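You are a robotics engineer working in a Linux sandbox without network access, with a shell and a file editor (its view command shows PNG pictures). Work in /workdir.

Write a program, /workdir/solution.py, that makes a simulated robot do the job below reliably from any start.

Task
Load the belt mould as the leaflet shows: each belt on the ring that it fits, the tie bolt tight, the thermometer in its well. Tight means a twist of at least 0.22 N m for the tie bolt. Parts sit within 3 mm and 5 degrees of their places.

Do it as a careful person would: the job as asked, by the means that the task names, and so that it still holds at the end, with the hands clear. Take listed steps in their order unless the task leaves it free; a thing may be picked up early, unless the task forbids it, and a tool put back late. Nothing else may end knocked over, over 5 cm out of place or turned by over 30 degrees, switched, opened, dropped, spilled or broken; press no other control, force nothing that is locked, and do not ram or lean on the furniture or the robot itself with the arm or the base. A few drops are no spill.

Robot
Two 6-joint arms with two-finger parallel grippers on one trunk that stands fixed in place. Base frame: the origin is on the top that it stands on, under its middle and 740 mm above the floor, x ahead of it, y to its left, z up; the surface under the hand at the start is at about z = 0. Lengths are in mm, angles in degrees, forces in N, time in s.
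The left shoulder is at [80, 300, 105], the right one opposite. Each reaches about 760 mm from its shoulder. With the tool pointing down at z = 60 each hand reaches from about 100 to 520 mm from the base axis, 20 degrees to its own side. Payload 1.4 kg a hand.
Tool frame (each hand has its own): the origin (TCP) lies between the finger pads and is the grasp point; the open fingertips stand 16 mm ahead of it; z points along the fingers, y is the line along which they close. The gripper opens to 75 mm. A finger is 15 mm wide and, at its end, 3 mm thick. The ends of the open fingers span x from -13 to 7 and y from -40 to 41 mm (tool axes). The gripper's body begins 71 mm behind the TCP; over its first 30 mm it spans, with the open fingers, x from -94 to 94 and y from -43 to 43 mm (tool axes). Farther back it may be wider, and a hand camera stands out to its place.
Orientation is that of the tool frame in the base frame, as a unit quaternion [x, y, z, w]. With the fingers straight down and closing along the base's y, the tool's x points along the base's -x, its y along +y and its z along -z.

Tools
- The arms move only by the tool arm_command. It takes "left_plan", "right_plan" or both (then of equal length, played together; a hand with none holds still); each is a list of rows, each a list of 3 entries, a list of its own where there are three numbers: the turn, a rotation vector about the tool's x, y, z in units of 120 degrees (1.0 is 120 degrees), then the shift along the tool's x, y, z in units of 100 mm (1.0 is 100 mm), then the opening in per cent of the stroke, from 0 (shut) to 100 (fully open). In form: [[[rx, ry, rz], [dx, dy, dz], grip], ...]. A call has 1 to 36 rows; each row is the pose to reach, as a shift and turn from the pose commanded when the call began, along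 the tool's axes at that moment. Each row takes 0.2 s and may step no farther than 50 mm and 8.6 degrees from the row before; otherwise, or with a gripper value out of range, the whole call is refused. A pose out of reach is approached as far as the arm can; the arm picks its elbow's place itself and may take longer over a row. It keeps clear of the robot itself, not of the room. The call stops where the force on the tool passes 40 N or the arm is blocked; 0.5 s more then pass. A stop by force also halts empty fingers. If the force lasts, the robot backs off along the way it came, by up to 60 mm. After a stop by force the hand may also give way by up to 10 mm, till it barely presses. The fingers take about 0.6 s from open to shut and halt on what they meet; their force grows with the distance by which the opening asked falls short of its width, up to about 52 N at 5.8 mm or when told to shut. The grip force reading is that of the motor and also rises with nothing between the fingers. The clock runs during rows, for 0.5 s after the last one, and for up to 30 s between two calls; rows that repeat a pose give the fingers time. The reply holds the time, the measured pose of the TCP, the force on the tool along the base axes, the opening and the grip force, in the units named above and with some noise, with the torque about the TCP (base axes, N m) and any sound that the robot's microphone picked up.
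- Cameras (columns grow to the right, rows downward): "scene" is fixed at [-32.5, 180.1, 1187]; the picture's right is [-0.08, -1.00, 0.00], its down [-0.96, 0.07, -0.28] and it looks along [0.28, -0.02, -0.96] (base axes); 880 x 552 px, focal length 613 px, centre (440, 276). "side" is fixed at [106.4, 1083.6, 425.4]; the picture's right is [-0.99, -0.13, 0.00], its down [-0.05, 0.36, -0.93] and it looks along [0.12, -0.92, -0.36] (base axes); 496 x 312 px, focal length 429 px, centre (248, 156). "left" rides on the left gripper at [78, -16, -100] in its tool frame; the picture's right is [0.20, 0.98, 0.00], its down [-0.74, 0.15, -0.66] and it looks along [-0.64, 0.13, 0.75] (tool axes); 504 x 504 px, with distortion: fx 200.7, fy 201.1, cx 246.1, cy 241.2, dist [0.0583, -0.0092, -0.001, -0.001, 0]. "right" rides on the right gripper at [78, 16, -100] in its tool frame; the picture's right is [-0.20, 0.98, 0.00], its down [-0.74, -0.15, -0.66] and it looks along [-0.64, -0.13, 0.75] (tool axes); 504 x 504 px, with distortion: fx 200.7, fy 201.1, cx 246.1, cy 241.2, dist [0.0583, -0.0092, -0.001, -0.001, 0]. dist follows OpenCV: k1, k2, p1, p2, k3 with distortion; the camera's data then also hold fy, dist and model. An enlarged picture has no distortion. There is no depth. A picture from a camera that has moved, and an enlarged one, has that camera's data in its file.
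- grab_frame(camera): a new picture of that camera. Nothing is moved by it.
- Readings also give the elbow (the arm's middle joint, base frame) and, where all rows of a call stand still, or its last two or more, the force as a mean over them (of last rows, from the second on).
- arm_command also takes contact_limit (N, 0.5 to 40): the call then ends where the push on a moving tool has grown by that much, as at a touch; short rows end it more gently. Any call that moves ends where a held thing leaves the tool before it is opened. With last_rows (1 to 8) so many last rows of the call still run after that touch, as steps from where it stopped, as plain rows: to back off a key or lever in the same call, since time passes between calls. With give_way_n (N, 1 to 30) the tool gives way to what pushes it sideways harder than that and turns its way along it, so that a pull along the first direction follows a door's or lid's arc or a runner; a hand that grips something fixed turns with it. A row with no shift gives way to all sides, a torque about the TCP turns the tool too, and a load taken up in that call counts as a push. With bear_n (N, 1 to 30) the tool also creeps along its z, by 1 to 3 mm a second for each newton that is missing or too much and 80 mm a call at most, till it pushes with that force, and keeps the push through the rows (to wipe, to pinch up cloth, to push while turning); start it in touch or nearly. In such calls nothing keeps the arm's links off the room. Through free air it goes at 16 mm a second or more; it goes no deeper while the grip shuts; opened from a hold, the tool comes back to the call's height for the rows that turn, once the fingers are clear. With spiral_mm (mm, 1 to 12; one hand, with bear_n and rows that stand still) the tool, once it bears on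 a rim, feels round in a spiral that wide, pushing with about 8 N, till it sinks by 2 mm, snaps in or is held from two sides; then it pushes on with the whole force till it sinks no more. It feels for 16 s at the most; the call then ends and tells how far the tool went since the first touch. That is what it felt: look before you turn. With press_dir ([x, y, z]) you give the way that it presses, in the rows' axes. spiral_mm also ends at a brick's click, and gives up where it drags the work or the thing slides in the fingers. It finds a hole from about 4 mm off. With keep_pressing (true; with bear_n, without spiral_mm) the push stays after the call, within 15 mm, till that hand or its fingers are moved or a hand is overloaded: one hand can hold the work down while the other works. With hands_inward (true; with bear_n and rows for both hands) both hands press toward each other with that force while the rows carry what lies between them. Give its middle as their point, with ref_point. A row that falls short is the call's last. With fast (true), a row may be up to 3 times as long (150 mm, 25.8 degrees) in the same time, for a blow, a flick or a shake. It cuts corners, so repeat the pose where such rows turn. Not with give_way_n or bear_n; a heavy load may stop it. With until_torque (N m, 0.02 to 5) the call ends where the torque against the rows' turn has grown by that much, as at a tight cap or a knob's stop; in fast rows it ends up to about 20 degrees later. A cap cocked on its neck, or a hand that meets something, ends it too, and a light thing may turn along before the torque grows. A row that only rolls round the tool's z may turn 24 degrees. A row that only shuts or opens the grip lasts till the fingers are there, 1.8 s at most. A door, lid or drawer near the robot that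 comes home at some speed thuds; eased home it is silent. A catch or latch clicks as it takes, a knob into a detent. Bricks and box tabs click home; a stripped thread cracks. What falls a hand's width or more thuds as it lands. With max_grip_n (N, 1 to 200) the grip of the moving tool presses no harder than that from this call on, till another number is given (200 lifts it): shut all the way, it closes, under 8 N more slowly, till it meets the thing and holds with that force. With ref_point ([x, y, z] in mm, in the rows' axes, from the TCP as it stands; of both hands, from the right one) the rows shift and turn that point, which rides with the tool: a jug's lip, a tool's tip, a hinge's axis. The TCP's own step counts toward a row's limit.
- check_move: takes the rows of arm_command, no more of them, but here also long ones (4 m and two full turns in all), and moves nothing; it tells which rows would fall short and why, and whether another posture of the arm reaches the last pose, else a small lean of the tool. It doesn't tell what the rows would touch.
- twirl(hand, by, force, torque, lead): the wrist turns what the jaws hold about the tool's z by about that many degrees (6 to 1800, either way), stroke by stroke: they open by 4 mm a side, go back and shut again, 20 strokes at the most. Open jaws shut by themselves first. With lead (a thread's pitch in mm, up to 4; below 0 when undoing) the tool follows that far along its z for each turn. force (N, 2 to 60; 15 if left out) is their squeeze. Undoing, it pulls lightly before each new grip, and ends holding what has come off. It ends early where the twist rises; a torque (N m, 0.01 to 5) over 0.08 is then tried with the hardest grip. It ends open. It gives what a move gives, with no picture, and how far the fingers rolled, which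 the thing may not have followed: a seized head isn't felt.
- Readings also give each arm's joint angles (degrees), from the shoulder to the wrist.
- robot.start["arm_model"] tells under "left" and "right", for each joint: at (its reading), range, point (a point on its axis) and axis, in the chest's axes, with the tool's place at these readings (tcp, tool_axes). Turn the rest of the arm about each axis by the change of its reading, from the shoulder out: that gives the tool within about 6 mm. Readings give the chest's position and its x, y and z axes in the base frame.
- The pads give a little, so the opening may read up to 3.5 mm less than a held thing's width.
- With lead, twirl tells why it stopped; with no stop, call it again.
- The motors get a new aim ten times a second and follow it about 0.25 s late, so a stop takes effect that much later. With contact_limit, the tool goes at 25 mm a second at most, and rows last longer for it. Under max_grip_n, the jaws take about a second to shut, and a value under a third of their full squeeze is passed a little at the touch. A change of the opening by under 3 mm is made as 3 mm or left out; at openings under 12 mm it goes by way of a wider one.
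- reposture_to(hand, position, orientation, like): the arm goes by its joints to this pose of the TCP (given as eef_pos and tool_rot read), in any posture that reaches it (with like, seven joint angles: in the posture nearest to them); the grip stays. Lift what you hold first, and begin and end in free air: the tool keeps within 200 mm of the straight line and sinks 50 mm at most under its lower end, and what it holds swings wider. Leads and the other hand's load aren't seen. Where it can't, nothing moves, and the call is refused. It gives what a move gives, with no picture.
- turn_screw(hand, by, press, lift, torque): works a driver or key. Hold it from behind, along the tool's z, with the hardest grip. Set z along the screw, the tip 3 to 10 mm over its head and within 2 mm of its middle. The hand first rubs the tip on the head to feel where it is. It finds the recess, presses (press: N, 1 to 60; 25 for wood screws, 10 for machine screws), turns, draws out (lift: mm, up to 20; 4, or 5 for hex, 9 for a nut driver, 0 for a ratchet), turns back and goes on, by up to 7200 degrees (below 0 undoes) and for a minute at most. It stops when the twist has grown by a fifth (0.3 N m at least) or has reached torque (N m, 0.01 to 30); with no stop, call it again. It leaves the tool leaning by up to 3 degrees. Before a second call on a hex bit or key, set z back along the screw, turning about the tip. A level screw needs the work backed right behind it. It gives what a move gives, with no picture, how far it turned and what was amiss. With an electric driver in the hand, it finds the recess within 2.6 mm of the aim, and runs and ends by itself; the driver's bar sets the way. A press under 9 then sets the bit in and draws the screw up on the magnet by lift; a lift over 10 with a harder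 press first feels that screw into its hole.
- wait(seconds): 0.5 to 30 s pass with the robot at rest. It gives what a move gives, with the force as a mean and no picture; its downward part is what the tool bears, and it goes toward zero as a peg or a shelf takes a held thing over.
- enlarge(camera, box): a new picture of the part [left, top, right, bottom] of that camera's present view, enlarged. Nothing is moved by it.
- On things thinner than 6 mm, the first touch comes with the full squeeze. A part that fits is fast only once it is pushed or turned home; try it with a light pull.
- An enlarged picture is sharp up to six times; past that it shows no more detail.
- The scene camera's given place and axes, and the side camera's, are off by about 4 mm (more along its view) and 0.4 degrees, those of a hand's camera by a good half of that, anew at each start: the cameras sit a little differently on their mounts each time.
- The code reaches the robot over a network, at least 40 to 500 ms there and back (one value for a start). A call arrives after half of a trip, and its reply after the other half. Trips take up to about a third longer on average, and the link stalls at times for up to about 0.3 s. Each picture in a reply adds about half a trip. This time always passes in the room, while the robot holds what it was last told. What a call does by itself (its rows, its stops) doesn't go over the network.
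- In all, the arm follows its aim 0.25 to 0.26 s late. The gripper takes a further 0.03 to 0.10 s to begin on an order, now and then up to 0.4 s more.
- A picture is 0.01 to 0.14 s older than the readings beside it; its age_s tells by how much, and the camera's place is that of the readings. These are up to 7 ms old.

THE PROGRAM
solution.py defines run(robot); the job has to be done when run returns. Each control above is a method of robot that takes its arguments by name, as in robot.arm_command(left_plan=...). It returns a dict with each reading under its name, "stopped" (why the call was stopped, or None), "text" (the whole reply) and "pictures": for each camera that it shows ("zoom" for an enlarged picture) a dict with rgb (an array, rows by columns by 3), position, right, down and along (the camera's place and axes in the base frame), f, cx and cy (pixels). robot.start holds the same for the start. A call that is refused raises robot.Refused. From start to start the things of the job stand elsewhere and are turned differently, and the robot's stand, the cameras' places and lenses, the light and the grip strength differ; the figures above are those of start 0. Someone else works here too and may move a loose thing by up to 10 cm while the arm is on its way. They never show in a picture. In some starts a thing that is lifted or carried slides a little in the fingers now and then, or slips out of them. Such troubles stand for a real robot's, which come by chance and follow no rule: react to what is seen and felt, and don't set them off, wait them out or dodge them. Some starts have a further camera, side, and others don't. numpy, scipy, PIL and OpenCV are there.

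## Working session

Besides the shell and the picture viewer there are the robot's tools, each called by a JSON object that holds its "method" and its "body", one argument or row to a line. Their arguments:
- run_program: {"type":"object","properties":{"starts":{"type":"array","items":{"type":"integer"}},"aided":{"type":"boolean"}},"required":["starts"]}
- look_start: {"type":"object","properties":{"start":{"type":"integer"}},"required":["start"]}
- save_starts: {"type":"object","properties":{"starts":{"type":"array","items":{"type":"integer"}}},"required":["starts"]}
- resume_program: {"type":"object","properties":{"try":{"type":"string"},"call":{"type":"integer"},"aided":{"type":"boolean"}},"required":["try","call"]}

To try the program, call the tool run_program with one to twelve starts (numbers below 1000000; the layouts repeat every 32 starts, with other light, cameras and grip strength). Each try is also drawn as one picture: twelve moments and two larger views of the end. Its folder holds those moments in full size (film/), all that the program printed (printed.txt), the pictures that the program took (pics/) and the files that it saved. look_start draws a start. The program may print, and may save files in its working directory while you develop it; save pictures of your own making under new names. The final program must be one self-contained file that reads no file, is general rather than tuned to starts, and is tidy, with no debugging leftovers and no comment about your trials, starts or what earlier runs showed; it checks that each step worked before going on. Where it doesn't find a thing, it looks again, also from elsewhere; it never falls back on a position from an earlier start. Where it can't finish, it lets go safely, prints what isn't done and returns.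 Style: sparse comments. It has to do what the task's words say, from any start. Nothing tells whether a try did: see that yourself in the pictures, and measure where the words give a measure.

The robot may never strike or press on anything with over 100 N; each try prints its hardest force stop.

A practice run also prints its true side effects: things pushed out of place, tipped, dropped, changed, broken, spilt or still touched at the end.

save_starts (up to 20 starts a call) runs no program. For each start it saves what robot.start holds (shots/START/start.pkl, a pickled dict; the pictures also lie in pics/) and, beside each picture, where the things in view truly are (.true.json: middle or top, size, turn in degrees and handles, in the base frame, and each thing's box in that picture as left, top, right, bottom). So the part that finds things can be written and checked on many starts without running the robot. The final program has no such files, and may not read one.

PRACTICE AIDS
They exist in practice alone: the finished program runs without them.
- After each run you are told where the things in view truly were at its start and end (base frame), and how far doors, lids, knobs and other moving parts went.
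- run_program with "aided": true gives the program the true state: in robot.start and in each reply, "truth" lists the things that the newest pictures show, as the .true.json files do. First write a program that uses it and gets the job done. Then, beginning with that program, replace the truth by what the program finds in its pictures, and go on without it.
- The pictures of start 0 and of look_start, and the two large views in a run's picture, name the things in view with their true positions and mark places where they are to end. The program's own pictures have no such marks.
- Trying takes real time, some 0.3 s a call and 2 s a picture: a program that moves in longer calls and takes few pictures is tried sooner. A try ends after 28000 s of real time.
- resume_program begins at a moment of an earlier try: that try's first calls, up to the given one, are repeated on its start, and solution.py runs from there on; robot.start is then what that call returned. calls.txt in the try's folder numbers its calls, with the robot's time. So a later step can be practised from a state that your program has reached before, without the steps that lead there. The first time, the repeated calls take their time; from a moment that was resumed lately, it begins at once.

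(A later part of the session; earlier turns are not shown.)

```bash
cd /workdir; cat dev/p30*.py dev/p35*.py
```

```text
# ---------------------------------------------------------------- pictures

def sample(image, px):
    flat = px.reshape(-1, 2).astype(np.float32)
    padded = np.resize(flat, (-(-len(flat) // 1024), 1024, 2))
    values = cv2.remap(image, padded, None, cv2.INTER_LINEAR)
    return values.reshape(-1, *image.shape[2:])[:len(flat)].reshape(*px.shape[:-1], *image.shape[2:])


def lab_of(rgb):
    return cv2.cvtColor(rgb.astype(np.float32) / 255, cv2.COLOR_RGB2Lab)


def contrasts(rgb, steel):
    """Smooth channels to seek edges in; with steel, those that set grey and black off against colour."""
    light, a, b = cv2.split(lab_of(rgb))
    if steel:
        red, green, blue = [np.log(c + np.float32(25)) for c in cv2.split(rgb)]
        light, a, b = np.minimum(light, 38), 45 * (red - blue), 25 * (red - green)
    else:
        a, b = 0.7 * a, 0.7 * b
    return [cv2.GaussianBlur(c, (0, 0), sigma) for c, sigma in ((light, 0.9), (a, 1.1), (b, 1.1))]


def gradients(channels):
    return [cv2.merge([cv2.Scharr(c, -1, *way, scale=1 / 32) for c in channels]) for way in ((1, 0), (0, 1))]


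class Edges:
    """The edges of a colour picture; ridges holds their direction as a doubled angle."""

    def __init__(self, rgb, steel=False):
        self.gx, self.gy = gx, gy = gradients(contrasts(rgb, steel))
        a = sum(gx[..., i] ** 2 - gy[..., i] ** 2 for i in range(3))
        b = sum(2 * gx[..., i] * gy[..., i] for i in range(3))
        power = cv2.magnitude(a, b) + 1e-9
        strength = np.sqrt(power)
        self.floor = float(np.clip(2.5 * np.median(strength[::3, ::3]), 0.45, 1.3))
        dx, dy = cv2.polarToCart(None, cv2.phase(a, b) / 2)
        x, y = np.meshgrid(*[np.arange(n, dtype=np.float32) for n in rgb.shape[1::-1]], sparse=True)
        ahead = cv2.remap(strength, x + dx, y + dy, cv2.INTER_LINEAR)
        behind = cv2.remap(strength, x - dx, y - dy, cv2.INTER_LINEAR)
        weight = np.clip(strength / self.floor - 1, 0, 1) * (strength >= ahead) * (strength > behind)
        self.ridges = np.dstack([weight * a / power, weight * b / power])
        self.blurred = {}

    def oriented(self, sigma):
        if sigma not in self.blurred:
            self.blurred[sigma] = cv2.GaussianBlur(self.ridges, (0, 0), sigma) * np.float32(2.5 * sigma)
        return self.blurred[sigma]

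    def edge_offsets(self, px, normals, reach):
        """How far along each normal the nearest clear edge lies (nan where there is none)."""
        steps = np.arange(-np.ceil(reach) - 1, np.ceil(reach) + 1.1, 0.5)
        at = px[:, None] + steps[:, None] * normals[:, None]
        gx, gy = sample(self.gx, at), sample(self.gy, at)
        nx, ny = normals[:, 0, None, None], normals[:, 1, None, None]
        across, lengthwise = norm(gx * nx + gy * ny, axis=2), norm(gy * nx - gx * ny, axis=2)
        left, mid, right = across[:, :-4], across[:, 2:-2], across[:, 4:]
        peak = (mid >= across[:, 1:-3]) & (mid > across[:, 3:-1]) & (mid > self.floor)
        peak &= lengthwise[:, 2:-2] < 0.6 * mid
        merit = peak * np.minimum(mid / self.floor, 4) ** 0.5 * np.exp(-(steps[2:-2] / reach) ** 2 * 2)
        best = np.arange(len(px)), merit.argmax(1)
        bend = np.minimum(left[best] - 2 * mid[best] + right[best], -1e-6)
        fine = np.clip(0.5 * (left[best] - right[best]) / bend, -0.5, 0.5)
        return np.where(merit[best] > 0, steps[2:-2][best[1]] + fine, np.nan)

    def bar_offsets(self, px, normals, radii, reach):
        """How far along each normal the middle of a bar lies, whose sides may seem to be drawn in."""
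        steps = np.arange(-reach - 0.5, reach + 0.6, 0.25)
        halves = np.outer(radii, [0.55, 0.7, 0.85, 1.0]) + 0.4
        at = px[:, None, None] + (steps[:, None] + np.multiply.outer([-1, 1], halves[:, None]))[..., None] * normals[:, None, None]
        nx, ny = normals.T[..., None, None, None]
        before, after = sample(self.gx, at) * nx + sample(self.gy, at) * ny
        strength = np.sqrt(np.maximum(-(before * after).sum(-1), 0)).mean(-1)
        best = strength.argmax(1)
        clear = (strength.max(1) > 0.5 * self.floor) & (0 < best) & (best < len(steps) - 1)
        return np.where(clear, steps[best], np.nan)


class View:
    """A picture with its camera's pose T, and the shapes known to stand in the way."""

    def __init__(self, picture, camera=None):
        self.rgb, self.camera = picture['rgb'], camera
        self.size = np.array(self.rgb.shape[1::-1])
        axes = np.array([picture['right'], picture['down'], picture['along']]).T
        self.T = pose(rot(rotvec(axes)), picture['position'])
        self.f = np.array([picture['f'], picture.get('fy', picture['f'])])
        self.c = np.array([picture['cx'], picture['cy']]) - 0.5
        self.dist = picture.get('dist')
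        self.screens, self.traced, self.edges = [], {}, None

    def part(self, point, radius, steel=False):
        """The part of the view round a point, with its edges."""
        centre, half = self.project(point), radius * self.scale(point) * 1.2 + 12
        low = np.int32(np.clip((centre - half) // 48 * 48, 0, self.size - 48))
        high = np.int32(np.clip((centre + half) // 48 * 48 + 48, low + 48, self.size))
        part, key = copy(self), (*low, *high, steel)
        part.rgb, part.c, part.size = self.rgb[low[1]:high[1], low[0]:high[0]], self.c - low, high - low
        if key not in self.traced:
            if sum(edges.gx.size for edges in self.traced.values()) > 2e6:
                self.traced.clear()
            self.traced[key] = Edges(part.rgb, steel)
        part.edges = self.traced[key]
        return part

    def halved(self):
        half = copy(self)
        half.size, half.f, half.c, half.traced = self.size // 2, self.f / 2, self.c / 2 - 0.25, {}
        half.rgb = cv2.resize(self.rgb[:2 * half.size[1], :2 * half.size[0]], tuple(half.size), interpolation=cv2.INTER_AREA)
        return half

    def colours(self, px):
        return lab_of(sample(self.rgb, px)[None])[0]

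    @property
    def eye(self):
        return self.T[:3, 3]

    def project(self, points):
        p = (points - self.eye) @ self.T[:3, :3]
        xy = p[..., :2] / np.maximum(p[..., 2:], 1.0)
        if self.dist is not None:
            k1, k2, p1, p2, k3 = self.dist
            xy = np.clip(xy, -2, 2)
            x, y, r2 = xy[..., 0], xy[..., 1], np.minimum((xy ** 2).sum(-1), 4.0)
            k = 1 + r2 * (k1 + r2 * (k2 + r2 * k3))
            xy = np.stack([x * k + 2 * p1 * x * y + p2 * (r2 + 2 * x * x),
                           y * k + 2 * p2 * x * y + p1 * (r2 + 2 * y * y)], -1)
        return xy * self.f + self.c

    def rays(self, px):
        xy = (np.asarray(px, float) - self.c) / self.f
        if self.dist is not None:
            flat = cv2.undistortPoints(xy.reshape(-1, 1, 2), np.eye(3), np.array(self.dist, float))
            xy = flat.reshape(xy.shape)
        return np.concatenate([xy, np.ones_like(xy[..., :1])], -1) @ self.T[:3, :3].T

    def ground(self, px, z=0.0):
        ray = self.rays(px)
        return self.eye + ray * ((z - self.eye[2]) / ray[..., 2:])

    def scale(self, points):
        """Pixels per mm."""
        return self.f[0] / np.maximum((points - self.eye) @ self.T[:3, 2], 20.0)

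    def shows(self, points, screens=()):
        px = self.project(points)
        seen = ((px > 3) & (px < self.size - 4)).all(-1) & ((points - self.eye) @ self.T[:3, 2] > 10)
        rays = unit(points - self.eye)
        for screen, S in self.screens + list(screens):
            towards = apply(S, screen.centre) - self.eye
            behind = np.flatnonzero(seen & (towards @ towards - (rays @ towards) ** 2 < screen.bound ** 2))
            for k in range(0, len(behind), 4000):
                i = behind[k:k + 4000]
                seen[i] = ~screen.hides(apply(inv(S), points[i]), apply(inv(S), self.eye))
        return seen


class Contour:
    """The visible edges of a shape at pose T in one view, as points in the base frame."""

    def __init__(self, view, shape, T, spacing=5.0, most=700):
        self.view = view
        eye = apply(inv(T), view.eye)
        edges = shape.edges(eye, max(spacing / view.scale(apply(T, shape.centre)), 0.6))
        edges = edges[np.linspace(0, len(edges) - 1, min(len(edges), 2 * most)).astype(int)]
        edges = edges[~shape.hides(edges[:, :3], eye)]
        shown = view.shows(apply(T, edges[:, :3]))
        self.share = shown.sum() / max(len(edges), 1)
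        self.points = apply(T, edges[shown, :3])
        self.px, self.radii = view.project(self.points), edges[shown, 6] * view.scale(self.points)
        along = unit(view.project(self.points + 0.1 * edges[shown, 3:6] @ T[:3, :3].T) - self.px)
        self.normals = np.c_[-along[:, 1], along[:, 0]]
        self.double = np.c_[self.normals[:, 0] ** 2 - self.normals[:, 1] ** 2,
                            2 * self.normals[:, 0] * self.normals[:, 1]].astype(np.float32)
        self.sides = self.normals * (0.8 * self.radii * np.resize([1, 1, -1, -1], len(self.px)))[:, None]

    def scores(self, px, sigma, every=1):
        """How well the picture's edges match, for many placings px of these points."""
        match = (sample(self.view.edges.oriented(sigma), px + self.sides[::every]) * self.double[::every]).sum(-1)
        return np.clip(match, -0.3, 1.0).mean(-1)

    def offsets(self, reach):
        offsets = self.view.edges.edge_offsets(self.px, self.normals, reach)
        bar = self.radii > 0
        if bar.any():
            offsets[bar] = self.view.edges.bar_offsets(self.px[bar], self.normals[bar], self.radii[bar], reach)
        return offsets

    def support(self):
        reach = np.clip(0.3 * self.view.scale(self.points[0]), 1.3, 2.2)
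        return float(np.mean(np.abs(self.offsets(reach + 1)) < reach))


def freedom(shifts, turns=(0, 0, 0), axes=np.eye(3)):
    """Rows of likely motions (mm, degrees) along and about the given axes."""
    rows = [np.r_[axes[:, i] * s, 0, 0, 0] for i, s in enumerate(shifts) if s]
    rows += [np.r_[0, 0, 0, axes[:, i] * s] for i, s in enumerate(turns) if s]
    return np.array(rows)


def moved(points, motions, pivot):
    R = Rotation.from_rotvec(motions[:, 3:], degrees=True).as_matrix()
    return (points - pivot) @ R.transpose(0, 2, 1) + pivot + motions[:, None, :3]


def displaced(T, motion, pivot):
    return shift(*motion[:3]) @ about(rot(motion[3:]), pivot) @ T


class Fit:
    """A shape's pose found from the edges in a view, as amounts x of the free motions."""

    def __init__(self, view, shape, T, free, steel=False, search=True):
        self.shape, self.free, self.pivot = shape, free, apply(T, shape.centre)
        self.view = view.part(self.pivot, shape.bound + 2 * norm(free[:, :3], axis=0).max(), steel)
        self.start = self.T = T
        self.support = self.share = best = 0.0
        for seed in self.search() if search else [np.zeros(len(free))]:
            x, contour, firmness = self.refine(seed)
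            if contour and contour.support() * contour.share ** 0.3 > best:
                self.T, self.x, self.firmness = self.at(x), x, firmness
                self.support, self.share = contour.support(), contour.share
                self.count = self.support * len(contour.px)
                best = self.support * self.share ** 0.3

    def at(self, x):
        return displaced(self.start, x @ self.free, self.pivot)

    def contour(self, x, **options):
        contour = Contour(self.view, self.shape, self.at(x), **options)
        return contour if len(contour.px) >= 8 else None

    def placed(self, contour, x, xs, every=1):
        rest = apply(self.start @ inv(self.at(x)), contour.points[::every])
        return self.view.project(moved(rest, xs @ self.free, self.pivot))

    def slopes(self, contour, x):
        px = self.placed(contour, x, x + np.vstack([0 * x, 0.01 * np.eye(len(x))]))
        return ((px[1:] - px[0]) * contour.normals).sum(-1).T * 100

    def search(self):
        """Particles over the free motions, on ever sharper edges; gives a few distinct poses."""
        n = len(self.free)
        x = np.zeros(n)
        contour = self.contour(x, most=200)
        if not contour:
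            return []
        slopes = self.slopes(contour, x)
        stiffness = slopes.T @ slopes / len(slopes)
        widest = np.sqrt(np.linalg.eigvalsh(stiffness)[-1])
        blurs = [s for s in (12.0, 8.0, 5.0, 3.0) if s < widest / 2.5] + [2.0, 1.3]
        random = np.random.default_rng(0)
        xs = random.normal(size=(800 * len(blurs), n))
        xs[0] = 0
        for level, blur in enumerate(blurs):
            jitter = np.linalg.cholesky(inv(stiffness / blur ** 2 + 4 * np.eye(n)))
            if level:
                x = xs[0]
                contour = self.contour(x, most=200)
                if not contour:
                    return []
            for _ in range(3):
                every = 3 if len(xs) > 1000 else 1
                merit = contour.scores(self.placed(contour, x, xs, every), blur, every) - 0.006 * (xs ** 2).sum(1)
                elite = self.distinct(xs[np.argsort(-merit)[:300]], stiffness, 0.8 * blur, 20)
                children = np.repeat(elite, 20, 0)
                xs = np.vstack([elite, children + random.normal(size=children.shape) @ jitter.T * 0.7])
        return self.distinct(elite, stiffness, 2.0, 3)

    @staticmethod
    def distinct(xs, stiffness, apart, most):
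        kept = []
        while len(xs) and len(kept) < most:
            kept.append(xs[0])
            d = xs - xs[0]
            xs = xs[((d @ stiffness) * d).sum(1) > apart ** 2]
        return np.array(kept)

    def refine(self, x):
        for reach in (3.5, 2.5, 1.5):
            contour = self.contour(x)
            if not contour:
                return x, None, None
            offsets = contour.offsets(reach)
            J, offsets = self.slopes(contour, x)[~np.isnan(offsets)], offsets[~np.isnan(offsets)]
            step = 0 * x
            for _ in range(4):
                weight = 0.3 / (1 + ((offsets - J @ step) / (0.35 * reach)) ** 2) ** 2
                H = (J.T * weight) @ J
                step = np.linalg.solve(H + np.eye(len(x)), (J.T * weight) @ offsets - x)
            x = x + step
        return x, self.contour(x), H / (weight.sum() + 1e-9)


def stitched(wide, tiles, zoom):
    """One large picture from enlarged parts of a wide one."""
    size = np.int32(np.array(wide['rgb'].shape[1::-1]) * zoom)
    whole = dict(wide, f=wide['f'] * zoom, cx=wide['cx'] * zoom, cy=wide['cy'] * zoom)
    whole['rgb'] = cv2.resize(wide['rgb'], tuple(size), interpolation=cv2.INTER_CUBIC)
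    for tile in tiles:
        k = whole['f'] / tile['f']
        M = np.array([[k, 0, whole['cx'] - 0.5 - k * (tile['cx'] - 0.5)],
                      [0, k, whole['cy'] - 0.5 - k * (tile['cy'] - 0.5)]])
        inside = cv2.warpAffine(np.ones(tile['rgb'].shape[:2], np.uint8), M, tuple(size), flags=cv2.INTER_NEAREST)
        part = cv2.warpAffine(tile['rgb'], M, tuple(size), flags=cv2.INTER_CUBIC, borderMode=cv2.BORDER_REPLICATE)
        gain = np.divide(cv2.mean(whole['rgb'], inside)[:3], cv2.mean(part, inside)[:3])
        cv2.copyTo(cv2.transform(part, np.diag(gain)), inside, whole['rgb'])
    return whole


# ---------------------------------------------------------------- finding things

SIZES = (60, 54, 48, 42, 36)
ROUND = {f'{kind} {size}': make(size) for size in SIZES for kind, make in (('ring', ring), ('belt', belt))}
ROUND.update(cover=COVER, collar=COLLAR)
SHAPES = dict(ROUND, base=BASE, holder=HOLDER, bolt=BOLT, thermometer=THERMOMETER, leaflet=LEAFLET, roll=ROLL)
RODS = ('bolt', 'thermometer')
ON_DIAL = pose(rx(180), (0, 0, 68))
ON_TABLE = freedom((5, 5, 0))

# Where to look (radius, height) and the ranges of lightness, chroma and hue to be seen there.
PAINTS = {f'ring {size}': ((size / 4 + 2, 21), (45, 101), (0, 20), None) for size in SIZES}
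PAINTS.update({'belt 60': ((28.4, 12), (20, 95), (22, 130), (120, 175)),
               'belt 54': ((25.4, 12), (20, 95), (18, 130), (220, 300)),
               'belt 48': ((22.4, 12), (50, 101), (0, 24), None),
               'belt 42': ((19.4, 12), (15, 85), (30, 130), (10, 52)),
               'belt 36': ((16.4, 12), (35, 95), (40, 130), (45, 80)),
               'cover': ((14, 14), (0, 62), (0, 20), None),
               'collar': ((10, 16), (35, 101), (32, 130), (65, 105)),
               'bolt': ((17, 162), (0, 45), (0, 22), None),
               'thermometer': ((12, 56), (25, 101), (0, 28), None),
               'base': ((40, 18), (10, 80), (0, 20), None),
               'holder': ((20, 12), (15, 90), (20, 130), (235, 310)),
               'roll': ((50, 40), (60, 101), (0, 20), None)})


def colourful(lab):
    """True on the wooden top and other coloured things, false on paper, metal and the robot."""
    return (np.hypot(lab[..., 1], lab[..., 2]) > 18) & (lab[..., 0] > 22)


def painted(view, name, T):
    (radius, z), *ranges = PAINTS[name]
    a = np.linspace(0, 2 * np.pi, 24, endpoint=False)
    points = apply(T, np.c_[radius * np.cos(a), radius * np.sin(a), np.full(24, z)])
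    lab = view.colours(view.project(points))[view.shows(points)]
    values = lab[:, 0], np.hypot(lab[:, 1], lab[:, 2]), np.degrees(np.arctan2(lab[:, 2], lab[:, 1])) % 360
    right = np.all([(span[0] <= v) & (v <= span[1]) for v, span in zip(values, ranges) if span], 0)
    return right.sum() > 0.4 * len(right)


def merit(name, fit):
    """How well a fit stands for the named thing: by its edges, its colour and the table round it."""
    view = fit.view
    contour = Contour(view, fit.shape, fit.T, most=150)
    if len(contour.px) < 8:
        return 0.0
    aside = contour.normals * (1.5 + 3 * view.scale(fit.T[:3, 3]) + contour.radii)[:, None]
    px = np.vstack([contour.px + aside, contour.px - aside])
    points = view.ground(px, -1.0)
    around = px[view.shows(points, [(fit.shape, fit.T)])]
    table = colourful(view.colours(around)).mean() if len(around) else 0
    shaft = (np.abs(contour.offsets(3)) < 2)[contour.radii > 0]
    doubts = min(1, 0.45 + 0.65 * table), 1 if painted(view, name, fit.T) else 0.6, (shaft.sum() + 4) / (len(shaft) + 4)
    return fit.support * fit.share ** 0.3 * np.prod(doubts)


def circle(radius):
    outward = np.exp(2j * np.pi * np.arange(60) / 60)
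    return radius * outward, outward


def strokes(*lines):
    """Points and outward normals (as complex numbers) of clockwise lines (x, y, x, y), mirrored in x."""
    parts = [np.linspace(a + 1j * b, c + 1j * d, int(np.hypot(c - a, d - b) / 2.5) + 2) for a, b, c, d in lines]
    points = np.concatenate(parts)
    outward = np.concatenate([1j * np.exp(1j * np.angle(np.gradient(p))) for p in parts])
    return np.r_[points, points.conj()], np.r_[outward, outward.conj()]


def rectangle(length, width):
    x, y = length / 2, width / 2
    return strokes((-x, 0, -x, y), (-x, y, x, y), (x, y, x, 0))


def lying(middle, height, incline):
    """The pose of a rod that lies along x, given a point of its axis and how its head is raised."""
    return shift(z=height) @ pose(ry(90 - incline)) @ shift(z=-middle)


PLATES = {'base': rectangle(178, 118), 'holder': rectangle(129, 59)}
# The outline of a lying rod, the steps in which to turn it, its ways to lie, and how far out its head is.
LYING = {'bolt': (strokes((-80, 3.2, 55, 3.2), (68, 8, 68, 18), (70, 19, 84, 19), (85, 18, 85, 0)), 4,
                  [lying(85, 12, 6), lying(85, 18, 9), lying(85, 17, 1)], 76),
         'thermometer': (strokes((-30, 1.9, 12, 1.9), (20, 6, 20, 18), (22, 19, 33, 19), (35, 18, 35, 0)), 10,
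                         [lying(34, 12, 19), lying(34, 20, 0), lying(34, 16, 10)], 26)}


def rod_freedom(T, reach=4.0, turn=6.0):
    along = unit(T[:3, 2] * [1, 1, 0])
    return freedom((reach, reach, 3), (0, turn, turn), np.c_[along, np.cross(UP, along), UP])


class Search:
    """Seeks things in a view by their outlines, with the view laid out flat on the table."""

    def __init__(self, view, low=(-150, -800), high=(860, 800)):
        self.view, self.low = view, np.array(low, float)
        x, y = np.meshgrid(np.arange(low[0], high[0], 4.0), np.arange(low[1], high[1], 4.0))
        self.points = np.stack([x + 1.5, y + 1.5, np.full_like(x, 13)], -1)
        px = cv2.resize(view.project(self.points).astype(np.float32), None, fx=4, fy=4)
        flat = cv2.remap(view.rgb, px, None, cv2.INTER_LINEAR, borderMode=cv2.BORDER_REPLICATE)
        table = cv2.GaussianBlur(colourful(lab_of(flat)).astype(np.float32), (0, 0), 0.8)
        self.layers = {}
        for level, cell, blur in (('fine', 2, 1.6), ('coarse', 4, 4.0), ('steel', 2, 2.0)):
            field = Edges(flat, level == 'steel').oriented(blur)[::cell, ::cell] @ np.complex64([1, 1j])
            self.layers[level] = cell, np.array([field / np.maximum(np.abs(field), 1), table[::cell, ::cell] - 0.5])

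    def blank_out(self):
        """Leaves out what is hidden by the things known so far."""
        seen = self.view.shows(self.points.reshape(-1, 3)).reshape(self.points.shape[:2])
        seen, self.levels = cv2.erode(seen.astype(np.float32), np.ones((3, 3))), {}
        for level, (cell, layers) in self.layers.items():
            mask = cv2.resize(seen, None, fx=4 / cell, fy=4 / cell)
            self.levels[level] = cell, fft.fft2(layers * mask, [fft.next_fast_len(n + 100 // cell) for n in mask.shape])
        radii = np.arange(12.5, 31, 1.5)
        self.circles = [(T, radii[i]) for T, i in self.matches([circle(r) for r in radii], [0], 'fine', 50, 12)]

    def matches(self, outlines, yaws, level, most, apart, grey=False):
        """The best places (pose, number of the outline) of any of the outlines."""
        cell, spectra = self.levels[level]
        best, which = np.zeros(spectra.shape[1:], np.float32), np.zeros(spectra.shape[1:], int)
        trials = [(i, yaw) for i in range(len(outlines)) for yaw in yaws]
        for k, (i, yaw) in enumerate(trials):
            points, outward = np.array(outlines[i]) * np.exp(1j * np.radians(yaw))
            kernel = np.zeros(spectra.shape, np.complex64)
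            for layer, offset, weight in ((0, 0, outward ** 2), (1, 3 * cell, 0.4), (1, -cell, -0.6 * grey)):
                at = (points + offset * outward) / cell
                np.add.at(kernel[layer], (np.rint(at.imag).astype(int), np.rint(at.real).astype(int)), weight)
            score = fft.ifft2((spectra * fft.fft2(kernel).conj()).sum(0)).real / len(points)
            which[score > best] = k
            best = np.maximum(best, score)
        found = []
        while len(found) < most and best.max() > 0.3:
            row, column = np.unravel_index(best.argmax(), best.shape)
            i, yaw = trials[which[row, column]]
            found.append((pose(rz(yaw), (*(self.low + [column * cell, row * cell]), 0)), i))
            cv2.circle(best, (int(column), int(row)), int(apart / cell), 0, -1)
        return found

    def glance(self, name, T, span):
        """A quick match of a thing near the pose T: its score and its pose."""
        shape = SHAPES[name]
        middle = apply(T, shape.centre)
        view = self.view.part(middle, max(shape.bound, 35) + span, name == 'bolt')
        contour = Contour(view, shape, T, most=80)
        if contour.share < 0.4:
            return 0.0, T
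        offsets = np.mgrid[-span:span + 1:1.25, -span:span + 1:1.25, 0:1].reshape(3, -1).T
        steps = view.project(middle + offsets) - view.project(middle)
        scores = contour.scores(contour.px + steps[:, None], max(1.3, round(view.scale(middle))))
        T = shift(*offsets[scores.argmax()]) @ T
        return scores.max() * (1 if painted(view, name, T) else 0.5), T

    def guesses(self, name):
        """Groups of rough poses of a thing: (poses, their freedom, how far off, how many to try)."""
        if name in ROUND or name == 'thermometer':
            rest = ON_DIAL if name == 'thermometer' else np.eye(4)
            yield [T @ rest for T, radius in self.circles if -7.5 < radius - SHAPES[name].radius < 4], ON_TABLE, 10, 3
        if name in PLATES:
            places = self.matches([PLATES[name]], range(0, 180, 5), 'coarse', 6, 25, grey=name == 'base')
            poses = [T @ pose(rz(yaw)) for T, _ in places for yaw in (-2, 0, 2, 178, 180, 182)]
            yield poses, freedom((4, 4, 0), (0, 0, 2.5)), 8, 6
        if name == 'roll':
            yield [T for T, _ in self.matches([circle(82)], [0], 'coarse', 4, 30)], ON_TABLE, 28, 2
        if name in RODS:
            outline, step, rests, head = LYING[name]
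            for T, _ in self.matches([outline], range(0, 360, step), 'steel', 5, 15, grey=True):
                yield [T @ pose(rz(yaw)) @ rest for yaw in (0, 180) for rest in rests], None, 10, 2
            for T, _ in self.matches([circle(12), circle(17)], [0], 'coarse', 3, 25, grey=True):
                yield [T @ pose(rz(yaw)) @ shift(-head) @ rests[0] for yaw in range(0, 360, step)], None, 10, 2

    def candidates(self, name, allowed):
        """Poses that the named thing may have, each with its merit."""
        for poses, free, span, count in self.guesses(name):
            glances = sorted((self.glance(name, T, span) for T in poses if allowed(name, T)), key=lambda g: -g[0])
            for T in [T for score, T in glances[:count] if score > 0.15]:
                moves = rod_freedom(T) if free is None else free
                fit = Fit(self.view, SHAPES[name], T, moves, name == 'bolt', search=name in RODS)
                yield merit(name, fit), fit.T
```

```bash
cd /workdir; ./mk e0
```

```text
(no output)
```

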